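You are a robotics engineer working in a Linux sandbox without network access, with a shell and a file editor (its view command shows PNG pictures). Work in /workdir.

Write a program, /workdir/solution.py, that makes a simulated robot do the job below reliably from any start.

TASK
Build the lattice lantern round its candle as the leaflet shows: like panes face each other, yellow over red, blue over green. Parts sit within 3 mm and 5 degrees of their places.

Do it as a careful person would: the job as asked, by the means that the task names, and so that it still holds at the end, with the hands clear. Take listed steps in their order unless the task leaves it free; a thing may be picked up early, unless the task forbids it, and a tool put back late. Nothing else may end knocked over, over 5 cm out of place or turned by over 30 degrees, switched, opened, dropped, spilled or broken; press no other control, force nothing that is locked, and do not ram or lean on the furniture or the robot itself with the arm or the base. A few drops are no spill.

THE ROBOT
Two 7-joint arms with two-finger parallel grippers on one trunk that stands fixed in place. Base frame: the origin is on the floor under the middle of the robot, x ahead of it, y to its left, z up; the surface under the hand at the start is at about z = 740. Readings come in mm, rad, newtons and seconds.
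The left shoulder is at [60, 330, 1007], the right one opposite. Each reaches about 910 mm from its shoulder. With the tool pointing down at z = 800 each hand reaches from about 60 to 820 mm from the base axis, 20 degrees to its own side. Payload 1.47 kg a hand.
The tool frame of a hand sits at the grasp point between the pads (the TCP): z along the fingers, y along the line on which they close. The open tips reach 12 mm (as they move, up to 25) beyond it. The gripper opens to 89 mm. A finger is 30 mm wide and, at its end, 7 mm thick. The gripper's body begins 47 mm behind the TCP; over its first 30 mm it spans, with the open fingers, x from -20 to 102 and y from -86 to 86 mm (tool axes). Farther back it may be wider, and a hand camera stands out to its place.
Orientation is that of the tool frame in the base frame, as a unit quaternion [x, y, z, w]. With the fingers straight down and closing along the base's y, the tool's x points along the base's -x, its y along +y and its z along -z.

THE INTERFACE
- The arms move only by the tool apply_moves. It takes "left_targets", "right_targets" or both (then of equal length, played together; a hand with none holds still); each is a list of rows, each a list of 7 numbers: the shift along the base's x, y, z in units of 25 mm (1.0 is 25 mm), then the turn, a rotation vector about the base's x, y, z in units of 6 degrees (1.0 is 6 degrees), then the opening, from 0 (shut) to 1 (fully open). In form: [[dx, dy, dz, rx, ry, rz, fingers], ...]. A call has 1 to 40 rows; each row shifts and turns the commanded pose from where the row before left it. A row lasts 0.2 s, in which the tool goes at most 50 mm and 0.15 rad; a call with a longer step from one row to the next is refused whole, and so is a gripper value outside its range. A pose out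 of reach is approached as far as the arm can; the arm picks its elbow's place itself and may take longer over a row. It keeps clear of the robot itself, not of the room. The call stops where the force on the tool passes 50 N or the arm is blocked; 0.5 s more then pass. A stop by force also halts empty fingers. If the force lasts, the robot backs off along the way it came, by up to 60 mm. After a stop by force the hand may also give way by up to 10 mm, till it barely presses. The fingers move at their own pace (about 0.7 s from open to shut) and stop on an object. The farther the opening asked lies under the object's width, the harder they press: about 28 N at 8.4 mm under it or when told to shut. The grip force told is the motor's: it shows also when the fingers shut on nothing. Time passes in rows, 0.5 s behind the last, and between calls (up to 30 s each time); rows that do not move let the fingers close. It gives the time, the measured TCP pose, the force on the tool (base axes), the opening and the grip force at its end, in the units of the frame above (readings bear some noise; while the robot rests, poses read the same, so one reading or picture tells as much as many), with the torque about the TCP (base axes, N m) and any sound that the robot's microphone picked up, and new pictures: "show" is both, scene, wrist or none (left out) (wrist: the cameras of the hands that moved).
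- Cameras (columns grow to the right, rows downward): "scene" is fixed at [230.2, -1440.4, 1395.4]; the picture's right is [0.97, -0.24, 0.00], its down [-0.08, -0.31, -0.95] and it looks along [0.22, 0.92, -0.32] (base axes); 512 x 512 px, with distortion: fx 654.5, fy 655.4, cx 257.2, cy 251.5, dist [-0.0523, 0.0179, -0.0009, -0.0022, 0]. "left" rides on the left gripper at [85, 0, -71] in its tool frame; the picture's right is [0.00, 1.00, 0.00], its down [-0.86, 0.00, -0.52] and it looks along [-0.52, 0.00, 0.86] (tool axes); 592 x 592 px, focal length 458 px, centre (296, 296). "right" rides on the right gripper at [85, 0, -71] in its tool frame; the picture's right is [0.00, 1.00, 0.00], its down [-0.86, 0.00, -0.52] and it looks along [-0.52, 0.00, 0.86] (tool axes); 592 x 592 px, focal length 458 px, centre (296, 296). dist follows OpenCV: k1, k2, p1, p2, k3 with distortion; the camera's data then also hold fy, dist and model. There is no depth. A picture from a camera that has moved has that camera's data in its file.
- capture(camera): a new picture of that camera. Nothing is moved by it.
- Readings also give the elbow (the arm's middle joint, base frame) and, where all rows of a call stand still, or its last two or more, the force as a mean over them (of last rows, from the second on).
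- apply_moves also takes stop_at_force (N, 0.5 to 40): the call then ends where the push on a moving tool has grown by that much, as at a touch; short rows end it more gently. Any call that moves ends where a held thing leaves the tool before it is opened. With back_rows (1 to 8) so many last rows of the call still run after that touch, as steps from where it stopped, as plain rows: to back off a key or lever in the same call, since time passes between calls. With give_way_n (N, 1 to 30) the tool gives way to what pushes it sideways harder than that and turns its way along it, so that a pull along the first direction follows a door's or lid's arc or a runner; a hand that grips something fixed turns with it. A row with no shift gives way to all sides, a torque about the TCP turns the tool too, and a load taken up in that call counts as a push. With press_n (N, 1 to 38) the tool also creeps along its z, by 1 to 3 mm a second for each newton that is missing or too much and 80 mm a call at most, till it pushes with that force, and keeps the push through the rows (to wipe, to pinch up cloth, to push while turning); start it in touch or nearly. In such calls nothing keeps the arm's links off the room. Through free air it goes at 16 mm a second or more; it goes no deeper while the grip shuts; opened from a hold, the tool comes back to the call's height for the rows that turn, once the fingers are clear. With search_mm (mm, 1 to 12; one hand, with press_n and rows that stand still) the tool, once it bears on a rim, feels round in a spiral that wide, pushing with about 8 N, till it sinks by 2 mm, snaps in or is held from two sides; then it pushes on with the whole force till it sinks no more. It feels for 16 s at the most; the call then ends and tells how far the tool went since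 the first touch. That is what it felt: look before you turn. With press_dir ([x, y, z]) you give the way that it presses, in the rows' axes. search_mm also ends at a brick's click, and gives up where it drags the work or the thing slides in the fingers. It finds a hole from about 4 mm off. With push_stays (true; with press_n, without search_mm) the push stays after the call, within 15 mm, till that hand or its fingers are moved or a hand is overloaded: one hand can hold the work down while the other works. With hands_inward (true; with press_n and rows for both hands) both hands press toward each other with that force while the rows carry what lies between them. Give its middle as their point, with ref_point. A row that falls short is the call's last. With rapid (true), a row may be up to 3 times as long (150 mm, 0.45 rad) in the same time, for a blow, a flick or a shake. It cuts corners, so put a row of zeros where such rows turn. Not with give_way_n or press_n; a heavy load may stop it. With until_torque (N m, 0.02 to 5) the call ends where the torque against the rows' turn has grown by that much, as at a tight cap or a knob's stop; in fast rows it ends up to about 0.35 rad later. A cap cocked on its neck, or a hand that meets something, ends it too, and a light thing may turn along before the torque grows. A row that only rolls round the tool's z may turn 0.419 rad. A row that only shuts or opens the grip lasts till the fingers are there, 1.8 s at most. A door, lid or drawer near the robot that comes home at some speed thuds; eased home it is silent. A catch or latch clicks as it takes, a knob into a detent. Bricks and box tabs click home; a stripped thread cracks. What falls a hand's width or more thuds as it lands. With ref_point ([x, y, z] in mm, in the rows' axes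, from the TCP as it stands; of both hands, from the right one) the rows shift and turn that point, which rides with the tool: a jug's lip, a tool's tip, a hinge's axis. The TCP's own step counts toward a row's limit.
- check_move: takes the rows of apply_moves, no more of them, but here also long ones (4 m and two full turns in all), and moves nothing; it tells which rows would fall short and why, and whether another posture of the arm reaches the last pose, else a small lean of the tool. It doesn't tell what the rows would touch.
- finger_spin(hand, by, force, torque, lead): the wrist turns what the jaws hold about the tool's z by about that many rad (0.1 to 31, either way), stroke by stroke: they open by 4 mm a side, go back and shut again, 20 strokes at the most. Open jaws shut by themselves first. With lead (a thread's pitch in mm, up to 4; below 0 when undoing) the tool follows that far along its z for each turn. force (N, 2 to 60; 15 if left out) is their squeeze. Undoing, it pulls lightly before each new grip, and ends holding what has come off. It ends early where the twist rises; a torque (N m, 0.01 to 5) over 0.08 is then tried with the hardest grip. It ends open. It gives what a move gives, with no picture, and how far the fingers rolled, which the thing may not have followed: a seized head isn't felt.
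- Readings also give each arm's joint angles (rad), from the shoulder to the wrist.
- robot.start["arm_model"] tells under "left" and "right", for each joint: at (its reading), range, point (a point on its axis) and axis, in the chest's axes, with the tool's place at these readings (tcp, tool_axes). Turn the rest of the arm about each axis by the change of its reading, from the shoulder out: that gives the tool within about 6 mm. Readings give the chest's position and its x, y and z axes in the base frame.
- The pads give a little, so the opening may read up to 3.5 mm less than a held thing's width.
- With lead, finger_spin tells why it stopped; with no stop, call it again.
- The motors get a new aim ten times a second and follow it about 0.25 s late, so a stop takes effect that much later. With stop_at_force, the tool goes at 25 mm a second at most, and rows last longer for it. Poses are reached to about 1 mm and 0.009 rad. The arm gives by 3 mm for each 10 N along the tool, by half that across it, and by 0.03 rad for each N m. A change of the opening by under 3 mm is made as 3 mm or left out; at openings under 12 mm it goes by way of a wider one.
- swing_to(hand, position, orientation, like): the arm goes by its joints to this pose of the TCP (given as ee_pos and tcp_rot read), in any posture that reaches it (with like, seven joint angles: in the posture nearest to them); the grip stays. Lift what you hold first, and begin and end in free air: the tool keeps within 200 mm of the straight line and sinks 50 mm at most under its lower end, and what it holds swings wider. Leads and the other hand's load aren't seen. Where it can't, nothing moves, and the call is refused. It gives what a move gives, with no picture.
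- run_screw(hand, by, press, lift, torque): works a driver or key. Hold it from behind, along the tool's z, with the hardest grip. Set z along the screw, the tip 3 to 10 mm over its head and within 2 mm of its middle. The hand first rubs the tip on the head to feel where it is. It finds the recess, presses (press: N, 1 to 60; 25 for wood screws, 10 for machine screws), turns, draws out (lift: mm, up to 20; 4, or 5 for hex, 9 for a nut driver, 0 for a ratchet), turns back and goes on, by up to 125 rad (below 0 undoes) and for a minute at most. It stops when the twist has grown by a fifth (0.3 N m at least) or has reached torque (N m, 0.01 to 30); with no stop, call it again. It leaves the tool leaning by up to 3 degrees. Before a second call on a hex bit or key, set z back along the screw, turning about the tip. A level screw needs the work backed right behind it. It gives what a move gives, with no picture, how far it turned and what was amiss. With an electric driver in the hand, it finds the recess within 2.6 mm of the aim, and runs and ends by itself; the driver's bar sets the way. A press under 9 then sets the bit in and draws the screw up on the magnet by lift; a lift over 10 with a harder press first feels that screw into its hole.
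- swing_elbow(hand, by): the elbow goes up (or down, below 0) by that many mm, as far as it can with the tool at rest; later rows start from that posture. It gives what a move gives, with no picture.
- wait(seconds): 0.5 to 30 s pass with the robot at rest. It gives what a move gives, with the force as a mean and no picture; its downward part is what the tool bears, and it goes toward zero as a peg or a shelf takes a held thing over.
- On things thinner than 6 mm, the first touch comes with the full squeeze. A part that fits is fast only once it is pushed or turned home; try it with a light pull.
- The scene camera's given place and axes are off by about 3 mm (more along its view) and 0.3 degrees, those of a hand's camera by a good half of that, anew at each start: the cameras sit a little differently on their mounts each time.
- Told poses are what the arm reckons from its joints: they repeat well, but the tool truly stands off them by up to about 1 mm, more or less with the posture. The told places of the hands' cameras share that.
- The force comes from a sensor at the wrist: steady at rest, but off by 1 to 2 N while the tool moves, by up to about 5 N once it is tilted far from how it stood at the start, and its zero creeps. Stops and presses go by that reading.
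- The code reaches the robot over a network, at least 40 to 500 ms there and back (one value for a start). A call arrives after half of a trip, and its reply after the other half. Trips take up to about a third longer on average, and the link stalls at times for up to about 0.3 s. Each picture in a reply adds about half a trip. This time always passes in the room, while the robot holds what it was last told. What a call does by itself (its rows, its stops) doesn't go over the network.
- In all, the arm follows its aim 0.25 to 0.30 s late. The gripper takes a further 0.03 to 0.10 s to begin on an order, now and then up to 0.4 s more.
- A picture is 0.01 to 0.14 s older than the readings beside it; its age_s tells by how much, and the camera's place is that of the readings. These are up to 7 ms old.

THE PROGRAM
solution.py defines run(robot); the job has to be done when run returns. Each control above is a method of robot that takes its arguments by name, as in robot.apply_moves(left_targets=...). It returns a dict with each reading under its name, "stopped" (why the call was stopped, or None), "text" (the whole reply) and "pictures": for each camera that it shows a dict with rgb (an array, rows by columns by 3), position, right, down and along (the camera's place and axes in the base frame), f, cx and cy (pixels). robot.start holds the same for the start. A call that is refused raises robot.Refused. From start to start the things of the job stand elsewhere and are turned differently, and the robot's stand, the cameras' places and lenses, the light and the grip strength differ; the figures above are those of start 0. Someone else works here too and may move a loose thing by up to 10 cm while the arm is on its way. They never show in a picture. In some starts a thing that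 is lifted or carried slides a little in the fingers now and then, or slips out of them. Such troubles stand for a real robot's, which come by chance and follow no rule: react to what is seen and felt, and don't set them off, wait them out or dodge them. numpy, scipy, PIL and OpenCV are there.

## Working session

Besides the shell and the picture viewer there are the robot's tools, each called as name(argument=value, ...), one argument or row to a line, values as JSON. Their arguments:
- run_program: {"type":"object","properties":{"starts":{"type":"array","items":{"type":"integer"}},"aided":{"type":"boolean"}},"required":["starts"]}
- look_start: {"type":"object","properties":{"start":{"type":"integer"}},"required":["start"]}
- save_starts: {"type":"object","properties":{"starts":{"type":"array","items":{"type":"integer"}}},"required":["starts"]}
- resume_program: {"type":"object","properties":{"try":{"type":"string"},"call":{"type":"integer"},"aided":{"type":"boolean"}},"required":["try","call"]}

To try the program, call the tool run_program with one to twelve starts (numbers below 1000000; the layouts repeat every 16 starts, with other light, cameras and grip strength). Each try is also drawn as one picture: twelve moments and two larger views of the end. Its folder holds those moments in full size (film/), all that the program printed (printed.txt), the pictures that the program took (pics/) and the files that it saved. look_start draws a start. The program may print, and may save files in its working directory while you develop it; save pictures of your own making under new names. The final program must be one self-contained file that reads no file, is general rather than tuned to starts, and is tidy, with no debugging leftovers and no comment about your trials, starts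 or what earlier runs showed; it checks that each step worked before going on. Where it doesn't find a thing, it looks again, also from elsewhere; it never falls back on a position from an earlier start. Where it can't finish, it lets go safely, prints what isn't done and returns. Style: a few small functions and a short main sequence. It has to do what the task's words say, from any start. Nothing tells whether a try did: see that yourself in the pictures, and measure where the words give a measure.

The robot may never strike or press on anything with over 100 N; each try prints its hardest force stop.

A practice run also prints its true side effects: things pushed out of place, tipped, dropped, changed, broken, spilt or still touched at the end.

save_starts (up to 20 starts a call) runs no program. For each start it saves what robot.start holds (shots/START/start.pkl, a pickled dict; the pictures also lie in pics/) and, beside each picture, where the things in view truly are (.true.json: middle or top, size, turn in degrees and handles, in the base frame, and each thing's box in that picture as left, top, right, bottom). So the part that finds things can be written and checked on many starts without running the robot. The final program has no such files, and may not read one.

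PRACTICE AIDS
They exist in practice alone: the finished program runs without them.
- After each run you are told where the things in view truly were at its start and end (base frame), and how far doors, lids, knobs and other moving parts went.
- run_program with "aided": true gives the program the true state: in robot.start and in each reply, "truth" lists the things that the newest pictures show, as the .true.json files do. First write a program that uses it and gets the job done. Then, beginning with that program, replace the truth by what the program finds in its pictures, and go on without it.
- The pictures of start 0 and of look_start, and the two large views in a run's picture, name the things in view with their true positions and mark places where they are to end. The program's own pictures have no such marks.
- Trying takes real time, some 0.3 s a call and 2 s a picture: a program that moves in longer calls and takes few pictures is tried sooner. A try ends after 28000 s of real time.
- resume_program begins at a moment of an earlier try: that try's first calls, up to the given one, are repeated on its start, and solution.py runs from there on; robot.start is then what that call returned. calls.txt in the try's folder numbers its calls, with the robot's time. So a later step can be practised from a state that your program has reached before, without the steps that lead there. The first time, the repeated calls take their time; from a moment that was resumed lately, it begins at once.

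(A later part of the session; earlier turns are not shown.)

run_program(
  starts=[215,218,220,223,208,209,210,211,212,213,214,216],
)

```text
start 215: the program ran to its end; ended at 1361 s after 886 calls; force stops 0; side effects: none; picture: runs/022_start215/film.png
truly, at the start (base frame, mm): lantern base middle [614.0, -29.0, 758.0], turned 48.0 degrees; grooved post middle [666.0, 311.0, 818.0], turned -90.0 degrees; grooved post middle [666.0, 255.0, 818.0], turned -90.0 degrees; grooved post middle [666.0, 199.0, 818.0], turned -90.0 degrees; grooved post middle [666.0, 143.0, 818.0], turned -90.0 degrees; red pane middle [631.0, -438.0, 774.0], turned -85.0 degrees; yellow pane middle [621.0, -329.0, 774.0], turned -85.0 degrees; cross rail middle [468.0, 250.0, 757.0], turned -177.0 degrees; green pane middle [701.0, -322.0, 774.0], turned -85.0 degrees; blue pane middle [671.0, -435.0, 774.0], turned -85.0 degrees; cross rail middle [498.0, 166.0, 757.0], turned 59.0 degrees; red pane middle [661.0, -325.0, 774.0], turned -85.0 degrees; yellow pane middle [711.0, -431.0, 774.0], turned -85.0 degrees; cross rail middle [416.0, 313.0, 757.0], turned -47.0 degrees; green pane middle [591.0, -442.0, 774.0], turned -85.0 degrees; blue pane middle [581.0, -332.0, 774.0], turned -85.0 degrees
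truly, at the end (base frame, mm): lantern base middle [590.0, -10.0, 758.0], turned 49.0 degrees; grooved post middle [647.0, -6.0, 824.0], turned -131.0 degrees; grooved post middle [587.0, 47.0, 823.0], turned -131.0 degrees; grooved post middle [534.0, -13.0, 824.0], turned -131.0 degrees; red pane middle [618.0, 21.0, 792.0], turned -41.0 degrees; yellow pane middle [617.0, 20.0, 854.0], turned -41.0 degrees; cross rail middle [617.0, 20.0, 823.0], turned -42.0 degrees; green pane middle [561.0, 17.0, 792.0], turned 49.0 degrees; blue pane middle [560.0, 17.0, 854.0], turned 48.0 degrees; cross rail middle [560.0, 18.0, 823.0], turned 49.0 degrees; top frame middle [591.0, -9.0, 886.0], turned -41.0 degrees; brass roof middle [591.0, -10.0, 915.0], turned -131.0 degrees; pane board middle [584.0, -387.0, 751.0], turned -85.0 degrees; post board middle [554.0, 227.0, 751.0], turned -90.0 degrees; teal cloth middle [479.0, -676.0, 758.0], its own corners [[461.0, -669.0, 741.0], [416.0, -605.0, 755.0], [468.0, -573.0, 749.0], [556.0, -756.0, 741.0]], 30% lying open
Setback: the left arm stopped short (stopped in row 7 (left hand): the held thing left the tool; the commanded pose is now the measured one).
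The lantern is built.

start 218: the program ran to its end; ended at 1477 s after 877 calls; force stops 0; side effects: none; picture: runs/022_start218/film.png
truly, at the start (base frame, mm): lantern base middle [684.0, -9.0, 758.0], turned 70.0 degrees; grooved post middle [722.0, 349.0, 818.0], turned -90.0 degrees; grooved post middle [722.0, 293.0, 818.0], turned -90.0 degrees; grooved post middle [722.0, 237.0, 818.0], turned -90.0 degrees; grooved post middle [722.0, 181.0, 818.0], turned -90.0 degrees; red pane middle [680.0, -332.0, 774.0], turned -75.0 degrees; yellow pane middle [652.0, -226.0, 774.0], turned -75.0 degrees; cross rail middle [523.0, 287.0, 757.0], turned -105.0 degrees; green pane middle [729.0, -205.0, 774.0], turned -75.0 degrees; blue pane middle [719.0, -322.0, 774.0], turned -75.0 degrees; cross rail middle [542.0, 149.0, 757.0], turned 88.0 degrees; red pane middle [690.0, -216.0, 774.0], turned -75.0 degrees; yellow pane middle [757.0, -312.0, 774.0], turned -75.0 degrees; cross rail middle [451.0, 402.0, 746.0], turned 76.0 degrees; green pane middle [641.0, -342.0, 774.0], turned -75.0 degrees; blue pane middle [613.0, -236.0, 774.0], turned -75.0 degrees
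truly, at the end (base frame, mm): lantern base middle [601.0, -2.0, 758.0], turned 70.0 degrees; grooved post middle [577.0, 49.0, 823.0], turned -109.0 degrees; grooved post middle [550.0, -26.0, 823.0], turned -110.0 degrees; grooved post middle [626.0, -53.0, 823.0], turned -109.0 degrees; grooved post middle [652.0, 22.0, 823.0], turned -20.0 degrees; red pane middle [564.0, 12.0, 792.0], turned 71.0 degrees; yellow pane middle [564.0, 12.0, 854.0], turned 71.0 degrees; green pane middle [615.0, 36.0, 792.0], turned -20.0 degrees; blue pane middle [615.0, 36.0, 854.0], turned -19.0 degrees; cross rail middle [615.0, 36.0, 823.0], turned -19.0 degrees; cross rail middle [564.0, 12.0, 823.0], turned 71.0 degrees; top frame middle [602.0, -2.0, 886.0], turned -110.0 degrees; brass roof middle [602.0, -2.0, 915.0], turned -110.0 degrees; teal cloth middle [529.0, -625.0, 758.0], its own corners [[511.0, -619.0, 741.0], [466.0, -555.0, 755.0], [518.0, -523.0, 749.0], [606.0, -706.0, 741.0]], 30% lying open; post board middle [610.0, 265.0, 751.0], turned -90.0 degrees; pane board middle [625.0, -290.0, 751.0], turned -75.0 degrees
Setback: the left arm stopped short (stopped in row 4 (left hand): the held thing left the tool; the commanded pose is now the measured one).
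The lantern is built.

start 220: the program ran to its end; ended at 1365 s after 808 calls; force stops 0; side effects: none; picture: runs/022_start220/film.png
truly, at the start (base frame, mm): lantern base middle [494.0, 104.0, 758.0], turned -10.0 degrees; grooved post middle [622.0, 499.0, 818.0], turned -90.0 degrees; grooved post middle [622.0, 443.0, 818.0], turned -90.0 degrees; grooved post middle [622.0, 387.0, 818.0], turned -90.0 degrees; grooved post middle [622.0, 331.0, 818.0], turned -90.0 degrees; red pane middle [559.0, -227.0, 774.0], turned -93.0 degrees; yellow pane middle [565.0, -117.0, 774.0], turned -93.0 degrees; cross rail middle [436.0, 370.0, 757.0], turned -50.0 degrees; green pane middle [645.0, -121.0, 774.0], turned -93.0 degrees; blue pane middle [599.0, -229.0, 774.0], turned -93.0 degrees; cross rail middle [590.0, 279.0, 746.0], turned 166.0 degrees; red pane middle [605.0, -119.0, 774.0], turned -93.0 degrees; yellow pane middle [639.0, -231.0, 774.0], turned -93.0 degrees; cross rail middle [410.0, 441.0, 757.0], turned 135.0 degrees; green pane middle [519.0, -224.0, 774.0], turned -93.0 degrees; blue pane middle [526.0, -115.0, 774.0], turned -93.0 degrees
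truly, at the end (base frame, mm): lantern base middle [494.0, 104.0, 758.0], turned -10.0 degrees; grooved post middle [541.0, 136.0, 823.0], turned -100.0 degrees; grooved post middle [527.0, 57.0, 824.0], turned -101.0 degrees; grooved post middle [448.0, 71.0, 823.0], turned -100.0 degrees; grooved post middle [462.0, 150.0, 824.0], turned -99.0 degrees; red pane middle [454.0, 111.0, 792.0], turned -100.0 degrees; yellow pane middle [455.0, 111.0, 854.0], turned -100.0 degrees; cross rail middle [455.0, 111.0, 823.0], turned 80.0 degrees; green pane middle [487.0, 64.0, 792.0], turned 170.0 degrees; blue pane middle [488.0, 65.0, 854.0], turned 170.0 degrees; cross rail middle [488.0, 65.0, 823.0], turned -10.0 degrees; top frame middle [494.0, 104.0, 886.0], turned -100.0 degrees; brass roof middle [494.0, 103.0, 915.0], turned -100.0 degrees; teal cloth middle [429.0, -476.0, 758.0], its own corners [[411.0, -470.0, 741.0], [366.0, -405.0, 755.0], [418.0, -373.0, 749.0], [506.0, -556.0, 741.0]], 30% lying open; post board middle [510.0, 415.0, 751.0], turned -90.0 degrees; glass holder middle [628.0, -408.0, 778.0], turned -90.0 degrees
The lantern is built.

start 223: the program ran to its end; ended at 1969 s after 1322 calls; force stops 0; side effects: none; picture: runs/022_start223/film.png
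truly, at the start (base frame, mm): lantern base middle [583.0, 12.0, 758.0], turned 26.0 degrees; grooved post middle [677.0, 398.0, 818.0], turned -93.0 degrees; grooved post middle [674.0, 342.0, 818.0], turned -93.0 degrees; grooved post middle [672.0, 286.0, 818.0], turned -93.0 degrees; grooved post middle [669.0, 230.0, 818.0], turned -93.0 degrees; red pane middle [596.0, -320.0, 774.0], turned -92.0 degrees; yellow pane middle [599.0, -210.0, 774.0], turned -92.0 degrees; cross rail middle [482.0, 335.0, 757.0], turned -118.0 degrees; green pane middle [679.0, -213.0, 774.0], turned -92.0 degrees; blue pane middle [636.0, -321.0, 774.0], turned -92.0 degrees; cross rail middle [490.0, 240.0, 757.0], turned 67.0 degrees; red pane middle [639.0, -211.0, 774.0], turned -92.0 degrees; yellow pane middle [676.0, -323.0, 774.0], turned -92.0 degrees; cross rail middle [576.0, 301.0, 757.0], turned 3.0 degrees; green pane middle [556.0, -318.0, 774.0], turned -92.0 degrees; blue pane middle [559.0, -209.0, 774.0], turned -92.0 degrees
truly, at the end (base frame, mm): lantern base middle [584.0, 12.0, 758.0], turned 26.0 degrees; grooved post middle [530.0, 30.0, 824.0], turned -154.0 degrees; grooved post middle [602.0, 66.0, 824.0], turned -153.0 degrees; red pane middle [567.0, 48.0, 792.0], turned -154.0 degrees; yellow pane middle [567.0, 48.0, 854.0], turned -154.0 degrees; yellow pane middle [602.0, -23.0, 854.0], turned -154.0 degrees; green pane middle [548.0, -6.0, 792.0], turned -64.0 degrees; blue pane middle [548.0, -5.0, 854.0], turned -64.0 degrees; cross rail middle [567.0, 48.0, 823.0], turned 26.0 degrees; top frame middle [585.0, 12.0, 886.0], turned 26.0 degrees; brass roof middle [636.0, 521.0, 765.0], turned 45.0 degrees; teal cloth middle [479.0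, -576.0, 758.0], its own corners [[461.0, -569.0, 741.0], [416.0, -505.0, 755.0], [468.0, -473.0, 749.0], [556.0, -656.0, 741.0]], 30% lying open; post board middle [562.0, 319.0, 751.0], turned -93.0 degrees; pane board middle [556.0, -263.0, 751.0], turned -92.0 degrees
Setback: the left arm stopped short (stopped in row 8 (left hand): the held thing left the tool; the commanded pose is now the measured one).
Setback: the left arm stopped short (stopped in row 6 (left hand): the held thing left the tool; the commanded pose is now the measured one).
Setback: the roof is not in its place.
Setback: no roof is to be seen.
Setback: no roof is to be seen.
Setback: no roof is to be seen.
Setback: no roof is to be seen.
Setback: no roof is to be seen.
Setback: no roof is to be seen.
Setback: no roof is to be seen.
Setback: no roof is to be seen.
Setback: no roof is to be seen.
Setback: no roof is to be seen.
Setback: no roof is to be seen.
Not done: roof.

start 208: the program ran to its end; ended at 1851 s after 1016 calls; force stops 0; side effects: none; picture: runs/022_start208/film.png
truly, at the start (base frame, mm): lantern base middle [554.0, 32.0, 758.0], turned 178.0 degrees; grooved post middle [719.0, 405.0, 818.0], turned -87.0 degrees; grooved post middle [722.0, 349.0, 818.0], turned -87.0 degrees; grooved post middle [725.0, 293.0, 818.0], turned -87.0 degrees; grooved post middle [729.0, 237.0, 818.0], turned -87.0 degrees; red pane middle [655.0, -268.0, 774.0], turned -87.0 degrees; yellow pane middle [650.0, -158.0, 774.0], turned -87.0 degrees; cross rail middle [706.0, 185.0, 746.0], turned -166.0 degrees; green pane middle [730.0, -154.0, 774.0], turned -87.0 degrees; blue pane middle [695.0, -266.0, 774.0], turned -87.0 degrees; cross rail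 middle [522.0, 339.0, 757.0], turned -26.0 degrees; red pane middle [690.0, -156.0, 774.0], turned -87.0 degrees; yellow pane middle [735.0, -264.0, 774.0], turned -87.0 degrees; cross rail middle [604.0, 264.0, 757.0], turned -164.0 degrees; green pane middle [615.0, -269.0, 774.0], turned -87.0 degrees; blue pane middle [610.0, -159.0, 774.0], turned -87.0 degrees
truly, at the end (base frame, mm): lantern base middle [554.0, 32.0, 758.0], turned 178.0 degrees; grooved post middle [515.0, 74.0, 823.0], turned -92.0 degrees; grooved post middle [513.0, -6.0, 823.0], turned -92.0 degrees; grooved post middle [593.0, -9.0, 823.0], turned -92.0 degrees; cross rail middle [553.0, -8.0, 823.0], turned -2.0 degrees; red pane middle [553.0, -8.0, 792.0], turned 178.0 degrees; yellow pane middle [553.0, -7.0, 854.0], turned 178.0 degrees; cross rail middle [514.0, 34.0, 823.0], turned 88.0 degrees; green pane middle [514.0, 34.0, 792.0], turned -92.0 degrees; blue pane middle [515.0, 34.0, 854.0], turned -92.0 degrees; top frame middle [555.0, 33.0, 886.0], turned 178.0 degrees; brass roof middle [555.0, 33.0, 915.0], turned -92.0 degrees; post board middle [612.0, 315.0, 751.0], turned -87.0 degrees
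Setback: the right arm stopped short (stopped in row 1 (right hand): the held thing left the tool; the commanded pose is now the measured one).
Setback: the right arm stopped short (stopped in row 5 (right hand): the held thing left the tool; the commanded pose is now the measured one).
Setback: the right arm stopped short (stopped in row 6 (right hand): the held thing left the tool; the commanded pose is now the measured one).
The lantern is built.

start 209: the program ran to its end; ended at 1675 s after 966 calls; force stops 0; side effects: none; picture: runs/022_start209/film.png
truly, at the start (base frame, mm): lantern base middle [613.0, 154.0, 758.0], turned -47.0 degrees; grooved post middle [610.0, 502.0, 818.0], turned -89.0 degrees; grooved post middle [610.0, 446.0, 818.0], turned -89.0 degrees; grooved post middle [611.0, 390.0, 818.0], turned -89.0 degrees; grooved post middle [612.0, 334.0, 818.0], turned -89.0 degrees; red pane middle [568.0, -213.0, 774.0], turned -86.0 degrees; yellow pane middle [561.0, -103.0, 774.0], turned -86.0 degrees; cross rail middle [354.0, 525.0, 757.0], turned 124.0 degrees; green pane middle [641.0, -98.0, 774.0], turned -86.0 degrees; blue pane middle [608.0, -210.0, 774.0], turned -86.0 degrees; cross rail middle [667.0, 355.0, 746.0], turned -89.0 degrees; red pane middle [601.0, -101.0, 774.0], turned -86.0 degrees; yellow pane middle [648.0, -208.0, 774.0], turned -86.0 degrees; cross rail middle [439.0, 384.0, 757.0], turned 19.0 degrees; green pane middle [528.0, -216.0, 774.0], turned -86.0 degrees; blue pane middle [521.0, -106.0, 774.0], turned -86.0 degrees
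truly, at the end (base frame, mm): lantern base middle [541.0, 81.0, 758.0], turned -47.0 degrees; grooved post middle [485.0, 83.0, 824.0], turned -136.0 degrees; grooved post middle [598.0, 79.0, 824.0], turned -137.0 degrees; grooved post middle [539.0, 25.0, 824.0], turned -137.0 degrees; red pane middle [569.0, 52.0, 792.0], turned -137.0 degrees; yellow pane middle [569.0, 52.0, 854.0], turned -137.0 degrees; green pane middle [513.0, 54.0, 792.0], turned 133.0 degrees; blue pane middle [513.0, 54.0, 854.0], turned 133.0 degrees; cross rail middle [513.0, 54.0, 823.0], turned 133.0 degrees; cross rail middle [569.0, 52.0, 823.0], turned -137.0 degrees; top frame middle [542.0, 81.0, 886.0], turned -47.0 degrees; brass roof middle [542.0, 81.0, 915.0], turned -137.0 degrees; teal cloth middle [429.0, -476.0, 758.0], its own corners [[410.0, -470.0, 741.0], [366.0, -405.0, 755.0], [417.0, -373.0, 749.0], [505.0, -556.0, 741.0]], 30% lying open; post board middle [499.0, 417.0, 751.0], turned -89.0 degrees; glass holder middle [628.0, -408.0, 778.0], turned -90.0 degrees; pane board middle [523.0, -161.0, 751.0], turned -86.0 degrees
Setback: the rail is not in its place.
Setback: the rail has slipped out of the fingers.
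The lantern is built.

start 210: the program ran to its end; ended at 1419 s after 941 calls; force stops 0; side effects: none; picture: runs/022_start210/film.png
truly, at the start (base frame, mm): lantern base middle [631.0, -22.0, 758.0], turned -5.0 degrees; grooved post middle [729.0, 363.0, 818.0], turned -90.0 degrees; grooved post middle [728.0, 307.0, 818.0], turned -90.0 degrees; grooved post middle [728.0, 251.0, 818.0], turned -90.0 degrees; grooved post middle [728.0, 195.0, 818.0], turned -90.0 degrees; red pane middle [648.0, -325.0, 774.0], turned -88.0 degrees; yellow pane middle [644.0, -215.0, 774.0], turned -88.0 degrees; cross rail middle [648.0, 200.0, 757.0], turned 84.0 degrees; green pane middle [724.0, -212.0, 774.0], turned -88.0 degrees; blue pane middle [688.0, -323.0, 774.0], turned -88.0 degrees; cross rail middle [460.0, 384.0, 754.0], turned 22.0 degrees; red pane middle [684.0, -213.0, 774.0], turned -88.0 degrees; yellow pane middle [728.0, -322.0, 774.0], turned -88.0 degrees; cross rail middle [554.0, 149.0, 754.0], turned -30.0 degrees; green pane middle [608.0, -326.0, 774.0], turned -88.0 degrees; blue pane middle [604.0, -216.0, 774.0], turned -88.0 degrees
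truly, at the end (base frame, mm): lantern base middle [599.0, 0.0, 758.0], turned -5.0 degrees; grooved post middle [556.0, -36.0, 823.0], turned -95.0 degrees; grooved post middle [563.0, 44.0, 824.0], turned -95.0 degrees; grooved post middle [636.0, -43.0, 823.0], turned -95.0 degrees; grooved post middle [643.0, 37.0, 823.0], turned -98.0 degrees; red pane middle [560.0, 4.0, 792.0], turned 86.0 degrees; yellow pane middle [560.0, 3.0, 854.0], turned -95.0 degrees; cross rail middle [603.0, 40.0, 823.0], turned 175.0 degrees; green pane middle [603.0, 40.0, 792.0], turned 175.0 degrees; blue pane middle [603.0, 40.0, 854.0], turned -5.0 degrees; cross rail middle [560.0, 3.0, 823.0], turned -94.0 degrees; top frame middle [600.0, 0.0, 886.0], turned 175.0 degrees; brass roof middle [600.0, 0.0, 915.0], turned -5.0 degrees; teal cloth middle [529.0, -625.0, 758.0], its own corners [[511.0, -619.0, 741.0], [466.0, -555.0, 755.0], [518.0, -523.0, 749.0], [606.0, -706.0, 741.0]], 30% lying open; pane board middle [604.0, -271.0, 751.0], turned -88.0 degrees; post board middle [616.0, 280.0, 751.0], turned -90.0 degrees
Setback: the roof is not in its place.
The lantern is built.

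start 211: the program ran to its end; ended at 1374 s after 887 calls; force stops 0; side effects: none; picture: runs/022_start211/film.png
truly, at the start (base frame, mm): lantern base middle [645.0, -8.0, 758.0], turned -149.0 degrees; grooved post middle [722.0, 349.0, 818.0], turned -90.0 degrees; grooved post middle [722.0, 293.0, 818.0], turned -90.0 degrees; grooved post middle [722.0, 237.0, 818.0], turned -90.0 degrees; grooved post middle [722.0, 181.0, 818.0], turned -90.0 degrees; red pane middle [657.0, -391.0, 774.0], turned -100.0 degrees; yellow pane middle [675.0, -282.0, 774.0], turned -100.0 degrees; cross rail middle [542.0, 167.0, 757.0], turned 149.0 degrees; green pane middle [754.0, -296.0, 774.0], turned -100.0 degrees; blue pane middle [696.0, -397.0, 774.0], turned -100.0 degrees; cross rail middle [637.0, 125.0, 746.0], turned -179.0 degrees; red pane middle [715.0, -289.0, 774.0], turned -100.0 degrees; yellow pane middle [735.0, -404.0, 774.0], turned -100.0 degrees; cross rail middle [456.0, 152.0, 755.0], turned -12.0 degrees; green pane middle [617.0, -384.0, 774.0], turned -100.0 degrees; blue pane middle [636.0, -275.0, 774.0], turned -100.0 degrees
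truly, at the end (base frame, mm): lantern base middle [559.0, -59.0, 758.0], turned -137.0 degrees; grooved post middle [561.0, -3.0, 824.0], turned -137.0 degrees; grooved post middle [503.0, -57.0, 823.0], turned -137.0 degrees; grooved post middle [616.0, -61.0, 824.0], turned -137.0 degrees; red pane middle [533.0, -30.0, 792.0], turned -137.0 degrees; yellow pane middle [533.0, -30.0, 854.0], turned -137.0 degrees; green pane middle [589.0, -32.0, 792.0], turned 133.0 degrees; blue pane middle [589.0, -32.0, 854.0], turned 133.0 degrees; cross rail middle [589.0, -32.0, 823.0], turned 133.0 degrees; green pane middle [531.0, -87.0, 792.0], turned 133.0 degrees; cross rail middle [533.0, -30.0, 823.0], turned 43.0 degrees; top frame middle [560.0, -59.0, 886.0], turned 133.0 degrees; brass roof middle [561.0, -60.0, 915.0], turned 133.0 degrees; teal cloth middle [529.0, -625.0, 758.0], its own corners [[511.0, -619.0, 741.0], [466.0, -555.0, 755.0], [518.0, -523.0, 749.0], [606.0, -706.0, 741.0]], 30% lying open; pane board middle [625.0, -329.0, 751.0], turned -100.0 degrees; post board middle [610.0, 265.0, 751.0], turned -90.0 degrees
Setback: the base has moved.
The lantern is built.

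start 212: the program ran to its end; ended at 1507 s after 831 calls; force stops 0; side effects: none; picture: runs/022_start212/film.png
truly, at the start (base frame, mm): lantern base middle [494.0, 139.0, 758.0], turned -144.0 degrees; grooved post middle [628.0, 546.0, 818.0], turned -84.0 degrees; grooved post middle [634.0, 491.0, 818.0], turned -84.0 degrees; grooved post middle [639.0, 435.0, 818.0], turned -84.0 degrees; grooved post middle [645.0, 379.0, 818.0], turned -84.0 degrees; red pane middle [564.0, -158.0, 774.0], turned -90.0 degrees; yellow pane middle [564.0, -48.0, 774.0], turned -90.0 degrees; cross rail middle [409.0, 543.0, 757.0], turned 173.0 degrees; green pane middle [644.0, -49.0, 774.0], turned -90.0 degrees; blue pane middle [604.0, -159.0, 774.0], turned -90.0 degrees; cross rail middle [422.0, 423.0, 757.0], turned 43.0 degrees; red pane middle [604.0, -49.0, 774.0], turned -90.0 degrees; yellow pane middle [644.0, -159.0, 774.0], turned -90.0 degrees; cross rail middle [387.0, 476.0, 757.0], turned -16.0 degrees; green pane middle [524.0, -158.0, 774.0], turned -90.0 degrees; blue pane middle [524.0, -48.0, 774.0], turned -90.0 degrees
truly, at the end (base frame, mm): lantern base middle [494.0, 139.0, 758.0], turned -144.0 degrees; grooved post middle [550.0, 131.0, 823.0], turned -144.0 degrees; grooved post middle [485.0, 83.0, 823.0], turned -144.0 degrees; grooved post middle [438.0, 148.0, 823.0], turned -144.0 degrees; grooved post middle [503.0, 195.0, 823.0], turned -144.0 degrees; red pane middle [471.0, 172.0, 792.0], turned -144.0 degrees; yellow pane middle [471.0, 172.0, 854.0], turned -144.0 degrees; cross rail middle [463.0, 116.0, 823.0], turned 126.0 degrees; green pane middle [527.0, 163.0, 792.0], turned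 -54.0 degrees; blue pane middle [527.0, 163.0, 854.0], turned -54.0 degrees; cross rail middle [518.0, 107.0, 823.0], turned 36.0 degrees; red pane middle [518.0, 107.0, 792.0], turned -144.0 degrees; yellow pane middle [518.0, 108.0, 854.0], turned -144.0 degrees; cross rail middle [471.0, 172.0, 823.0], turned 36.0 degrees; green pane middle [463.0, 116.0, 792.0], turned -54.0 degrees; blue pane middle [462.0, 116.0, 854.0], turned -54.0 degrees
The lantern is built.

start 213: the program ran to its end; ended at 1674 s after 969 calls; force stops 0; side effects: none; picture: runs/022_start213/film.png
truly, at the start (base frame, mm): lantern base middle [513.0, -13.0, 758.0], turned 156.0 degrees; grooved post middle [622.0, 349.0, 818.0], turned -90.0 degrees; grooved post middle [622.0, 293.0, 818.0], turned -90.0 degrees; grooved post middle [622.0, 237.0, 818.0], turned -90.0 degrees; grooved post middle [622.0, 181.0, 818.0], turned -90.0 degrees; red pane middle [573.0, -330.0, 774.0], turned -92.0 degrees; yellow pane middle [577.0, -220.0, 774.0], turned -92.0 degrees; cross rail middle [385.0, 121.0, 746.0], turned -10.0 degrees; green pane middle [657.0, -223.0, 774.0], turned -92.0 degrees; blue pane middle [613.0, -332.0, 774.0], turned -92.0 degrees; cross rail middle [522.0, 151.0, 757.0], turned 169.0 degrees; red pane middle [617.0, -222.0, 774.0], turned -92.0 degrees; yellow pane middle [653.0, -333.0, 774.0], turned -92.0 degrees; cross rail middle [351.0, 260.0, 747.0], turned 103.0 degrees; green pane middle [533.0, -329.0, 774.0], turned -92.0 degrees; blue pane middle [537.0, -219.0, 774.0], turned -92.0 degrees
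truly, at the end (base frame, mm): lantern base middle [513.0, -13.0, 758.0], turned 156.0 degrees; grooved post middle [493.0, 40.0, 823.0], turned -113.0 degrees; grooved post middle [461.0, -33.0, 823.0], turned -114.0 degrees; grooved post middle [534.0, -66.0, 823.0], turned -114.0 degrees; red pane middle [477.0, 4.0, 792.0], turned -114.0 degrees; yellow pane middle [477.0, 3.0, 854.0], turned -114.0 degrees; cross rail middle [477.0, 4.0, 823.0], turned 67.0 degrees; green pane middle [498.0, -49.0, 792.0], turned 156.0 degrees; blue pane middle [498.0, -49.0, 854.0], turned 156.0 degrees; cross rail middle [498.0, -49.0, 823.0], turned 156.0 degrees; top frame middle [514.0, -13.0, 886.0], turned 157.0 degrees; brass roof middle [515.0, -13.0, 915.0], turned -23.0 degrees; post board middle [510.0, 265.0, 751.0], turned -90.0 degrees; pane board middle [533.0, -274.0, 751.0], turned -92.0 degrees; glass holder middle [628.0, -558.0, 778.0], turned -90.0 degrees
Setback: the rail is not in its place.
Setback: no rail is to be seen.
The lantern is built.

start 214: the program ran to its end; ended at 2499 s after 1274 calls; force stops 0; side effects: none; picture: runs/022_start214/film.png
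truly, at the start (base frame, mm): lantern base middle [613.0, -39.0, 758.0], turned -116.0 degrees; grooved post middle [622.0, 299.0, 818.0], turned -90.0 degrees; grooved post middle [622.0, 243.0, 818.0], turned -90.0 degrees; grooved post middle [622.0, 187.0, 818.0], turned -90.0 degrees; grooved post middle [622.0, 131.0, 818.0], turned -90.0 degrees; red pane middle [552.0, -445.0, 774.0], turned -94.0 degrees; yellow pane middle [559.0, -336.0, 774.0], turned -94.0 degrees; cross rail middle [435.0, 270.0, 757.0], turned -90.0 degrees; green pane middle [639.0, -341.0, 774.0], turned -94.0 degrees; blue pane middle [592.0, -448.0, 774.0], turned -94.0 degrees; cross rail middle [449.0, 155.0, 757.0], turned -54.0 degrees; red pane middle [599.0, -338.0, 774.0], turned -94.0 degrees; yellow pane middle [632.0, -451.0, 774.0], turned -94.0 degrees; cross rail middle [488.0, 347.0, 747.0], turned 171.0 degrees; green pane middle [512.0, -443.0, 774.0], turned -94.0 degrees; blue pane middle [519.0, -333.0, 774.0], turned -94.0 degrees
truly, at the end (base frame, mm): lantern base middle [579.0, -31.0, 758.0], turned -116.0 degrees; grooved post middle [526.0, -49.0, 824.0], turned -116.0 degrees; grooved post middle [598.0, -84.0, 823.0], turned -116.0 degrees; grooved post middle [633.0, -13.0, 824.0], turned -116.0 degrees; blue pane middle [597.0, 5.0, 854.0], turned -26.0 degrees; cross rail middle [562.0, -67.0, 823.0], turned -26.0 degrees; green pane middle [562.0, -67.0, 792.0], turned -26.0 degrees; blue pane middle [562.0, -67.0, 854.0], turned 154.0 degrees; cross rail middle [616.0, -48.0, 823.0], turned -116.0 degrees; top frame middle [580.0, -32.0, 886.0], turned 154.0 degrees; brass roof middle [660.0, 59.0, 765.0], turned 60.0 degrees; pane board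 middle [514.0, -388.0, 751.0], turned -94.0 degrees; post board middle [510.0, 216.0, 751.0], turned -90.0 degrees; teal cloth middle [429.0, -676.0, 758.0], its own corners [[411.0, -670.0, 741.0], [366.0, -605.0, 755.0], [418.0, -573.0, 749.0], [506.0, -756.0, 741.0]], 30% lying open
Setback: the roof is not in its place.
Setback: no roof is to be seen.
Setback: no roof is to be seen.
Setback: no roof is to be seen.
Setback: no roof is to be seen.
Setback: no roof is to be seen.
Setback: no roof is to be seen.
Setback: no roof is to be seen.
Setback: no roof is to be seen.
Setback: no roof is to be seen.
Setback: no roof is to be seen.
Setback: no roof is to be seen.
Not done: roof.

start 216: the program ran to its end; ended at 1204 s after 795 calls; force stops 0; side effects: none; picture: runs/022_start216/film.png
truly, at the start (base frame, mm): lantern base middle [585.0, 66.0, 758.0], turned -105.0 degrees; grooved post middle [757.0, 422.0, 818.0], turned -87.0 degrees; grooved post middle [760.0, 366.0, 818.0], turned -87.0 degrees; grooved post middle [762.0, 310.0, 818.0], turned -87.0 degrees; grooved post middle [765.0, 254.0, 818.0], turned -87.0 degrees; red pane middle [695.0, -277.0, 774.0], turned -102.0 degrees; yellow pane middle [719.0, -169.0, 774.0], turned -102.0 degrees; cross rail middle [678.0, 303.0, 757.0], turned 1.0 degrees; green pane middle [797.0, -187.0, 774.0], turned -102.0 degrees; blue pane middle [734.0, -285.0, 774.0], turned -102.0 degrees; cross rail middle [601.0, 245.0, 757.0], turned -63.0 degrees; red pane middle [758.0, -178.0, 774.0], turned -102.0 degrees; yellow pane middle [773.0, -294.0, 774.0], turned -102.0 degrees; cross rail middle [508.0, 346.0, 757.0], turned -173.0 degrees; green pane middle [656.0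, -268.0, 774.0], turned -102.0 degrees; blue pane middle [680.0, -161.0, 774.0], turned -102.0 degrees
truly, at the end (base frame, mm): lantern base middle [571.0, 40.0, 758.0], turned -105.0 degrees; grooved post middle [600.0, -9.0, 824.0], turned -105.0 degrees; grooved post middle [544.0, 90.0, 824.0], turned -105.0 degrees; grooved post middle [523.0, 12.0, 823.0], turned -105.0 degrees; red pane middle [533.0, 52.0, 792.0], turned -105.0 degrees; yellow pane middle [534.0, 51.0, 854.0], turned -105.0 degrees; cross rail middle [562.0, 2.0, 823.0], turned -15.0 degrees; cross rail middle [534.0, 51.0, 823.0], turned 75.0 degrees; green pane middle [562.0, 2.0, 792.0], turned 165.0 degrees; blue pane middle [562.0, 2.0, 854.0], turned 165.0 degrees; top frame middle [572.0, 41.0, 886.0], turned 165.0 degrees; brass roof middle [572.0, 41.0, 915.0], turned 165.0 degrees; teal cloth middle [579.0, -575.0, 758.0], its own corners [[561.0, -569.0, 741.0], [516.0, -505.0, 755.0], [568.0, -473.0, 749.0], [656.0, -656.0, 741.0]], 30% lying open; post board middle [649.0, 333.0, 751.0], turned -87.0 degrees
The lantern is built.
```

View /workdir/runs/022_start223/film.png

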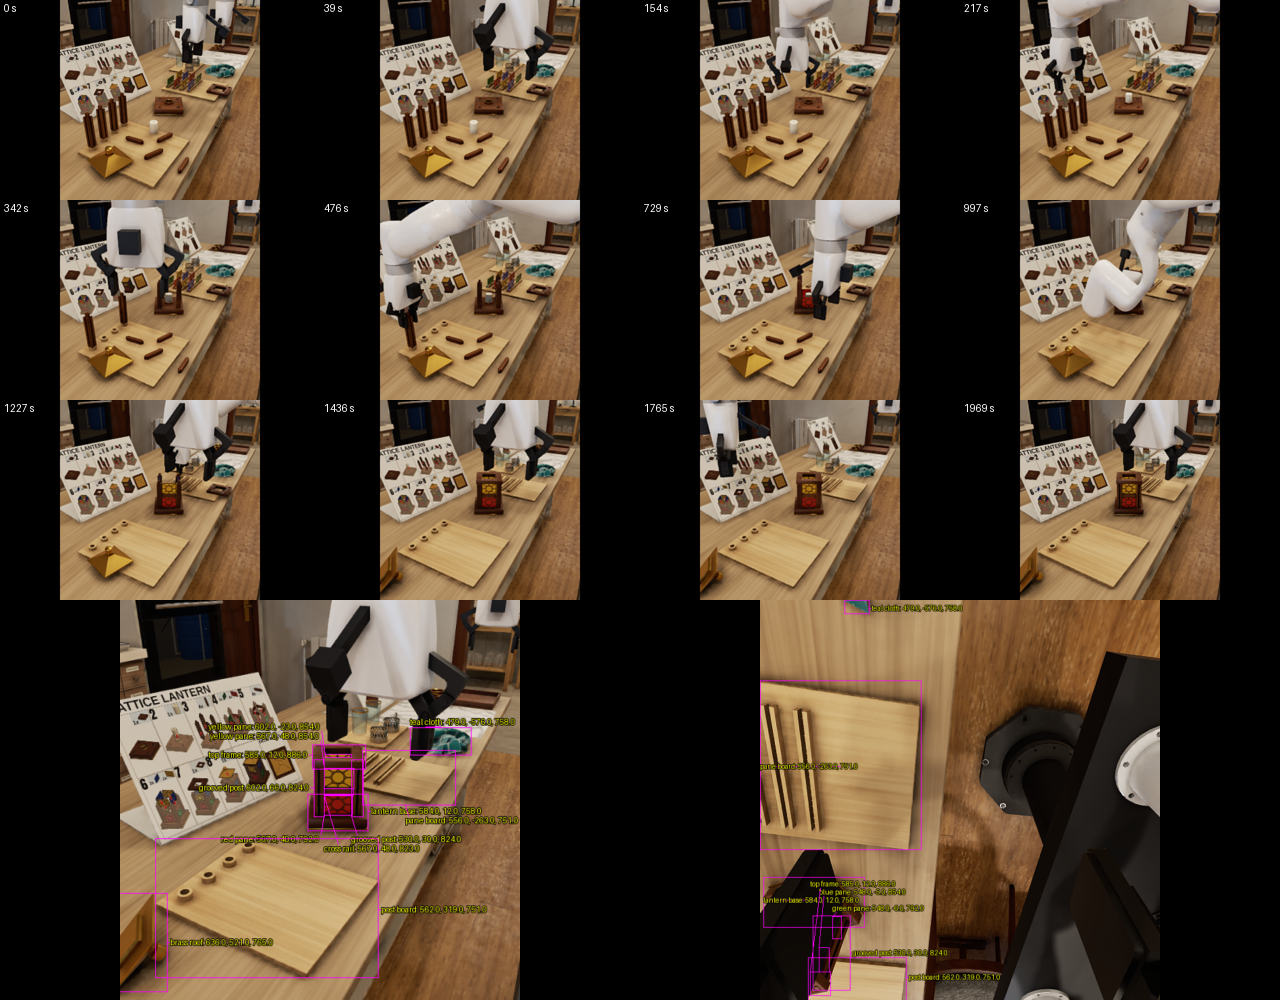

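View /workdir/runs/022_start214/film.png

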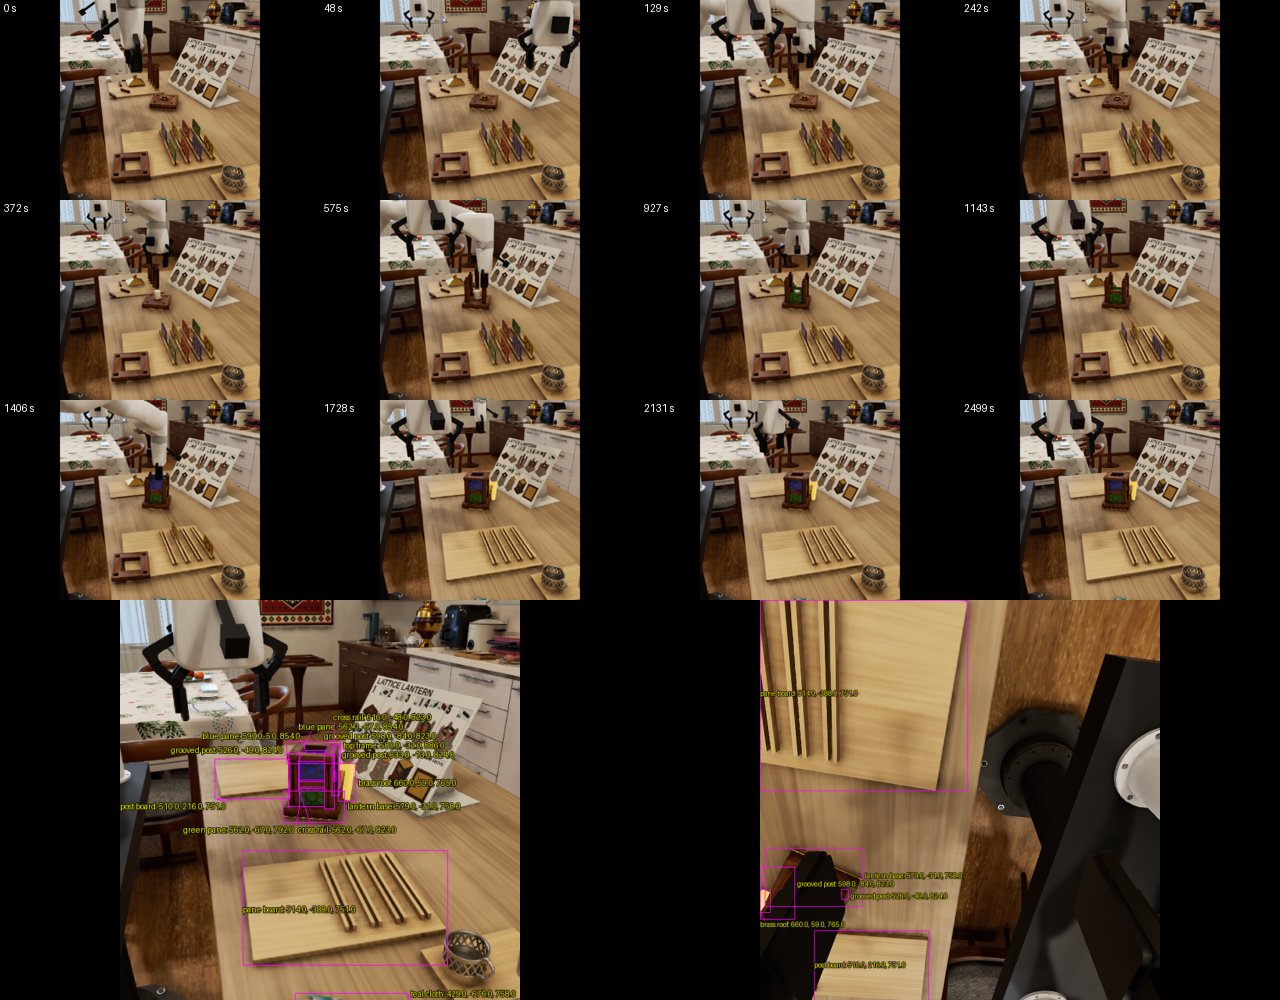

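```bash
cd /workdir; ls runs/022_start223 runs/022_start223/film; ls runs/022_start223/pics | wc -l; ls runs/022_start223/pics | tail -5; sed -n 1,5p runs/022_start223/calls.txt; cat dev/replay.py; cat dev/rec.py; cat dev/resume.py
```

```text
runs/022_start223:
calls.txt
film
film.png
pics
printed.txt
solution.py

runs/022_start223/film:
00_0s.png
01_39s.png
02_154s.png
03_217s.png
04_342s.png
05_476s.png
06_729s.png
07_997s.png
08_1227s.png
09_1436s.png
10_1765s.png
11_1969s.png
670
990_right.png
993_right.json
993_right.png
996_right.json
996_right.png
1 4.9 s swing_to
2 7.2 s swing_to
3 8.0 s apply_moves
4 8.1 s capture
5 10.0 s swing_to
import os,sys,glob,pickle,types
os.environ['OPENBLAS_NUM_THREADS']='1'
sys.path.insert(0,'/workdir/dev')
from core import *
import core
np.set_printoptions(suppress=True,precision=1,linewidth=200)
KINDS={k.name:k for k in [BASE,CANDLE,POST,RAIL,FRAME,ROOF,STAND,RACK,*PANES]}
def P(T): return '%s y%.1f t%.1f'%(pos(T),heading(T[:,0]),angle(T[:3,2],Z))
class Run:
    def __init__(s,d):
        s.d=d=glob.glob('/workdir/runs/'+d)[0]
        r=pickle.load(open(d+'/rec.pkl','rb'));s.vs=r['views'];s.calls=r['calls']
        s.cams={k:types.SimpleNamespace(told_mount=v[0],mount=v[1],table_tint=v[2],offset=v[3] if v[3] is not None and np.ndim(v[3])==1 else np.zeros(3),side=k) for k,v in r['cams'].items()}
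        s.pics=sorted([p for p in glob.glob(d+'/pics/*.png')+glob.glob(d+'/pics/*.jpg') if not os.path.basename(p).startswith('000')],key=lambda p:int(os.path.basename(p).split('_')[0]))
        s.pics=s.pics[-len(s.vs):]
    def view(s,i,hands=None):
        m=s.vs[i];cam=s.cams[m['side']];T=m['tool']@cam.told_mount
        pic=dict(rgb=cv2.imread(s.pics[i])[...,::-1].copy(),position=pos(T),right=T[:3,0],down=T[:3,1],along=T[:3,2],f=m['focal'],cx=m['centre'][0]+.5,cy=m['centre'][1]+.5)
        v=View(pic,cam,hands if hands is not None else hand_bulk(88.8,88.8).at(m['tool']));v.idx=i;return v
    def dec(s,a):
        if isinstance(a,tuple):
            if a[0]=='V': return s.view(a[1],s.dec(a[2]))
            if a[0]=='B': return Boxes(*[np.float64(x) for x in a[1:]])
            if a[0]=='K': return KINDS[a[1]]
            if a[0]=='P': return Part(KINDS[a[1]],a[2].copy())
        if isinstance(a,list): return [s.dec(b) for b in a]
        return a
    def call(s,k):
        name,n,args,st,truth=s.calls[k]
        b=Bench.__new__(Bench)
        for key in st:
            if key=='boards':
                B=s.dec(st[key]);b.board_poses={}
                for K,i,cx in((STAND,0,-112),(RACK,5,-62))[:len(B.middles)]:
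                    F=shift(B.middles[i]);F[:3,:3]=B.axes[i].T;b.board_poses[K]=F@shift(-cx,0,-5)
            elif key=='board_poses': b.board_poses={KINDS[k]:v for k,v in st[key].items()}
            else: setattr(b,key,s.dec(st[key]))
        b.failed_grips=[]
        places=[p for step in STEPS for p in step]
        b.seated=[min((q for q in places if q.kind is p.kind),key=lambda q:length(pos(q.pose)-pos(p.pose))) for p in b.seated]
        b.likely=np.ones(MAP_SIZE[::-1],np.float32)
        s.truth=truth
        rb=types.SimpleNamespace(start=pickle.load(open('/workdir/shots/0/start.pkl','rb')));b.arms=[Arm(rb,'left'),Arm(rb,'right')]
        for a in b.arms: a.pose=a.down_at(a.shoulder+[300,70*a.sign,70],250)
        return b,s.dec(args)
def draw(view,parts,blockers=Boxes(),crop=None,scale=1,colours=[(0,255,0),(255,0,0),(0,0,255),(255,0,255)]):
    im=cv2.resize(view.rgb,None,fx=scale,fy=scale,interpolation=cv2.INTER_CUBIC)
    for j,group in enumerate(parts):
        for p in (group if isinstance(group,list) else [group]):
            t=Trace(view,p.kind.shape,p.kind.colour,inv(view.pose)@p.pose,(blockers(p) if callable(blockers) else blockers)+view.hands,2)
            for o in t.origins: cv2.circle(im,tuple(np.int32(np.round((o+.5)*scale-.5)).tolist()),1,colours[j%4],-1)
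    if crop is not None:
        c=np.int32(view.project(np.array([crop[0]]))[0]*scale);h=int(crop[1]*scale)
        im=cv2.getRectSubPix(im,(2*h,2*h),(float(c[0]),float(c[1])))
    return im
def save(ims,name,cols=3):
    while len(ims)%cols: ims.append(ims[0]*0)
    cv2.imwrite(name,np.vstack([np.hstack(ims[i:i+cols]) for i in range(0,len(ims),cols)])[...,::-1])


# ======== development recorder
import pickle as _pk, builtins as _bi, traceback as _tb, time as _tm
np.set_printoptions(suppress=True,precision=1,linewidth=200)
_F=open('out.txt','w');_V=[];_C=[];_S={'clock':0,'truth':None,'n':0,'depth':0}
def _log(*a): _bi.print('%4d %5.0f'%(_S['n'],_S['clock']),*a,file=_F,flush=True)
def print(*a): _log('PRINT',*a);'Setback' in a[0] or _bi.print(a[0][:60])
def _p(T): return '%s y%.1f t%.1f'%(pos(T),heading(T[:,0]),angle(T[:3,2],Z))
def _err(kind,T):
    c=[t for t in _S['truth'] or [] if kind.name in t['name']]
    if not c: return ''
    t=min(c,key=lambda t:length(np.array(t['centre'])-pos(T)));d=pos(T)-t['centre']-9.5*Z*(kind is BASE)
    return 'ERR %s %.0f tilt%d'%(d,wrap(heading(T[:,0])-t['yaw'],90),t['tilt']) if length(d)<30 else ''
def _enc(a):
    if isinstance(a,View): return ('V',a.idx,_enc(a.hands))
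    if isinstance(a,Boxes): return ('B',np.float32(a.middles),np.float32(a.axes),np.float32(a.halves))
    if isinstance(a,Kind): return ('K',a.name)
    if isinstance(a,Part): return ('P',a.kind.name,a.pose.copy())
    if isinstance(a,list): return [_enc(b) for b in a]
    return a
def _state(b): return dict(base=_enc(b.base),loose=_enc(b.loose),seated=_enc(b.seated),leaflet=_enc(b.leaflet),board_poses={k.name:v for k,v in b.board_poses.items()})
def _rec(name,*a): _C.append((name,_S['n'],_enc(list(a)),_state(_S['bench']),_S['truth']));return len(_C)-1
class _Robot:
    def __init__(s,r): s.r=r;s.start=r.start;s.Refused=r.Refused
    def __getattr__(s,n):
        def f(**k):
            try: d=getattr(s.r,n)(**k)
            except s.r.Refused as e: _log('REFUSED',n,{a:np.round(b,2).tolist() for a,b in k.items() if a in('position','orientation','like')},str(e)[:200]);raise
            _S['n']+=1;_S['clock']=d.get('clock',_S['clock']);_S['truth']=d.get('truth') or _S['truth']
            if n!='capture':
                h=k.get('hand') or ('left' if 'left_targets' in k else 'right')
                ex=[l[:170] for l in d['text'].split('\n') if not l.startswith(('left_','right_','chest','clock')) and l.strip() and 'as much as was asked' not in l and 'joints allow' not in l]
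                if ex or d['stopped']: _log('  !',n[:5],h[0],np.array(d[h+'_ee_pos']),'F',np.array(d[h+'_contact_force']),'op',d[h+'_opening'],ex)
                if n=='swing_to':
                    dq=np.abs(np.array(d[h+'_joint angles'])-k['like']).max();e=np.array(d[h+'_ee_pos'])-k['position']
                    if dq>.7 or length(e)>2 or _S['n']<12: _log('  swing',h[0],np.array(k['position']),e,np.round(d[h+'_joint angles'],2).tolist(),np.round(k['like'],2).tolist())
            return d
        return f
def _wrap(name,after,cls=None):
    o=getattr(cls,name) if cls else globals()[name]
    def f(*a,**k):
        _S[name]=_S.get(name,0)+1;pre=_PRE[name](*a) if name in _PRE else None
        try: r=o(*a,**k)
        finally: _S[name]-=1
        after(r,*a) if pre is None else after(r,pre,*a)
        return r
    setattr(cls,name,f) if cls else globals().__setitem__(name,f)
_PRE={'sight_held':lambda b,a,v:(a.hold.pose.copy(),_rec('held',v,a.hold.kind,a.hold.pose.copy())),'sight_lantern':lambda b,v,h=Boxes():(b.base.pose.copy(),_rec('lantern',v,h),_S.__setitem__('ag',[])),
      'install':lambda b,p:_log('=====',p.kind.name,pos(p.pose)),'__init__':lambda b,r:_S.__setitem__('bench',b),'check_places':lambda b,s:_log('===== check'),'find_parts':lambda b,v:(_rec('parts',v),)}
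_wrap('__init__',lambda *a:0,Bench);_wrap('install',lambda *a:0);_wrap('check_places',lambda *a:0);_wrap('find',lambda *a:0)
def _a(v,b,arm): v.idx=len(_V);_V.append(dict(side=arm.side,tool=v.told_tool,focal=v.focal,centre=v.centre,n=_S['n'],aim=arm.pose))
_wrap('look',_a,Bench)
def _a(r,views,kind,starts,bl,n=0):
    if not _S.get('find') and not _S.get('search'): _log(' measure #%d'%_rec('measure',views,kind,starts,bl,r[0]),kind.name,_p(r[0]),'d%.1f s%.2f'%(difference(r[0],starts[0])[0],r[1]),_err(kind,r[0]))
_wrap('measure',_a);_wrap('search',_a)
def _a(r,views,*pc):
    kind,pose,bl=pc[0]
    _S.setdefault('ag',[]).append(round(float(r),2))
    if _S.get('grasp'): _log(' last look #%d'%_rec('last',views,kind,pose,bl),_p(pose),'s%.2f'%r,_err(kind,pose))
_wrap('edge_agreement',_a)
def _a(r,views,kind,goal,*a):
    if _S.get('in_place'): _log(' place #%d'%_rec('place',views,kind,[goal],a[2],r),kind.name,pos(r)-pos(goal),'%.1f'%difference(r,goal)[1])
_wrap('fit',_a);_wrap('in_place',lambda r,*a:_log('   ok' if r else '   AMISS',_S['ag'][-1]))
_wrap('wick_contrast',lambda r,*a:_log(' wick %.0f'%r))
_wrap('grasp',lambda r,b,a,p,g,T:_log(' grasped',a.side,'op',a.opening,'cost %.0f depth %.1f use %s lean %.0f roll %.0f'%(g.cost,g.depth,g.use[3:7],angle(a.pose[:3,2],-Z),a.roll(a.pose))))
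_wrap('choose_grip',lambda r,b,a,p,*c:r or _log(' NO GRIP',p.kind.name,_p(p.pose)))
_wrap('lift',lambda r,b,a:_log(' weight %.1f'%(a.weight-a.hold.tare),a.hold.kind.name))
_wrap('put_down',lambda r,b,a,T:_log(' put down',_p(T)))
_wrap('inspect',lambda r,b,a,p:p.kind in PANES and _log(' pane',_p(p.pose),_err(p.kind,p.pose),'rack',_p(b.board_poses[RACK])))
_wrap('offering',lambda r,*a:_log(' offer',pos(r[0]),r[1][6]))
def _a(r,pre,b,a,v):
    T=v.tool;_log(' held #%d'%pre[1],pos(a.hold.pose)-pos(pre[0]),rotvec(a.hold.pose@inv(pre[0])),'s%.2f'%max(_S['ag'][-7:]),_err(a.hold.kind,T@a.hold.pose))
_wrap('sight_held',_a)
_wrap('sight_lantern',lambda r,pre,b,*a:_log(' lantern #%d'%pre[1],r,pos(b.base.pose)-pos(pre[0]),rotvec(b.base.pose@inv(pre[0])),_S['ag'],_err(BASE,b.base.pose)))
def _a(r,arm,pose,force=0):
    if arm.hold or r: _log(' feel',r,'above goal %.1f'%(arm.pose[2,3]-pose[2,3]-8*bool(_S.get('lower_into'))))
_wrap('feel',_a,Arm);_wrap('lower_into',lambda r,*a:r or _log(' NOT HOME'))
_wrap('calibrate',lambda r,b,a,m:_log('calib',a.side,'off',a.offset,pos(inv(a.told_mount)@a.mount),rotvec(inv(a.told_mount)@a.mount).round(2).tolist(),_p(b.base.pose),_S['ag'][-4:],_err(BASE,b.base.pose)))
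_wrap('find_parts',lambda r,pre,b,v:_log('parts #%d'%pre[0],len(b.loose),'base',_p(b.base.pose),' '.join('%s(%.0f,%.0f,%.0f|%.0f)'%(p.kind.name[:3],*pos(p.pose),angle(p.pose[:3,2],Z)) for p in b.loose)),Bench)
_o=free_hands
def free_hands(b):
    _o(b);_S['fails']=_S.get('fails',0)*(_S.get('ns')==len(b.seated))+1;_S['ns']=len(b.seated)
    if _S['fails']>=5: raise RuntimeError('dev abort')
_run=run
def run(robot):
    t=_tm.process_time()
    try: _run(_Robot(robot))
    except Exception: _log(_tb.format_exc());_bi.print(_tb.format_exc()[-60:])
    finally:
        _log('cpu',_tm.process_time()-t)
        _pk.dump(dict(views=_V,calls=_C,cams={a.side:(a.told_mount,a.mount,a.table_tint,a.offset) for a in _S['bench'].arms}),open('rec.pkl','wb'))
# resume.py RUN CALL [stop_after_n_more_seated] -> res.py (use: build.sh res.py)
from replay import *
import base64,zlib
r=Run(sys.argv[1]);n=int(sys.argv[2]);st=[c for c in r.calls if c[1]<=n][-1][3]
more=int(sys.argv[3]) if len(sys.argv)>3 else 1
cams={k:(c.told_mount,c.mount,c.table_tint,c.offset) for k,c in r.cams.items()}
open('res.py','w').write('''
import pickle,base64,zlib
_st,_cams=pickle.loads(zlib.decompress(base64.b64decode(%r)))
_K={k.name:k for k in [BASE,CANDLE,POST,RAIL,FRAME,ROOF,STAND,RACK,*PANES]}
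def _restore(robot):
    robot.start=robot.apply_moves(left_targets=[[0]*6+[1]]*3,right_targets=[[0]*6+[1]]*3,show='wrist')
    for s in('left','right'): robot.start['pictures'].setdefault(s,None);robot.start['pictures'][s]=robot.start['pictures'][s] or robot.capture(camera=s)['pictures'][s]
    b=Bench(robot)
    for a in b.arms:
        t,m,a.table_tint,a.offset=_cams[a.side];a.mount=a.told_mount@inv(t)@m;a.pose=shift(a.offset)@a.pose
    b.base=Part(BASE,_st['base'][2]);b.leaflet=Boxes(*[np.float64(x) for x in _st['leaflet'][1:]])
    b.board_poses={_K[k]:v for k,v in _st['board_poses'].items()}
    pl=[p for s in STEPS for p in s]
    b.seated=[min((q for q in pl if q.kind.name==p[1]),key=lambda q:length(pos(q.pose)-pos(p[2]))) for p in _st['seated']]
    views=b.survey();(b.table,b.bare),b.leaflet=find_table(views),find_leaflet(views);b.likely=ramp(b.table,-50,40);b.find_parts(views)
    return b
def run(robot):
    b=_restore(robot);n=len(b.seated)
    for step in STEPS:
        if len(b.seated)<n+%d and any(p not in b.seated for p in step): persist(b,do_step,step)
'''%(base64.b64encode(zlib.compress(pickle.dumps((st,cams)))),more))
```

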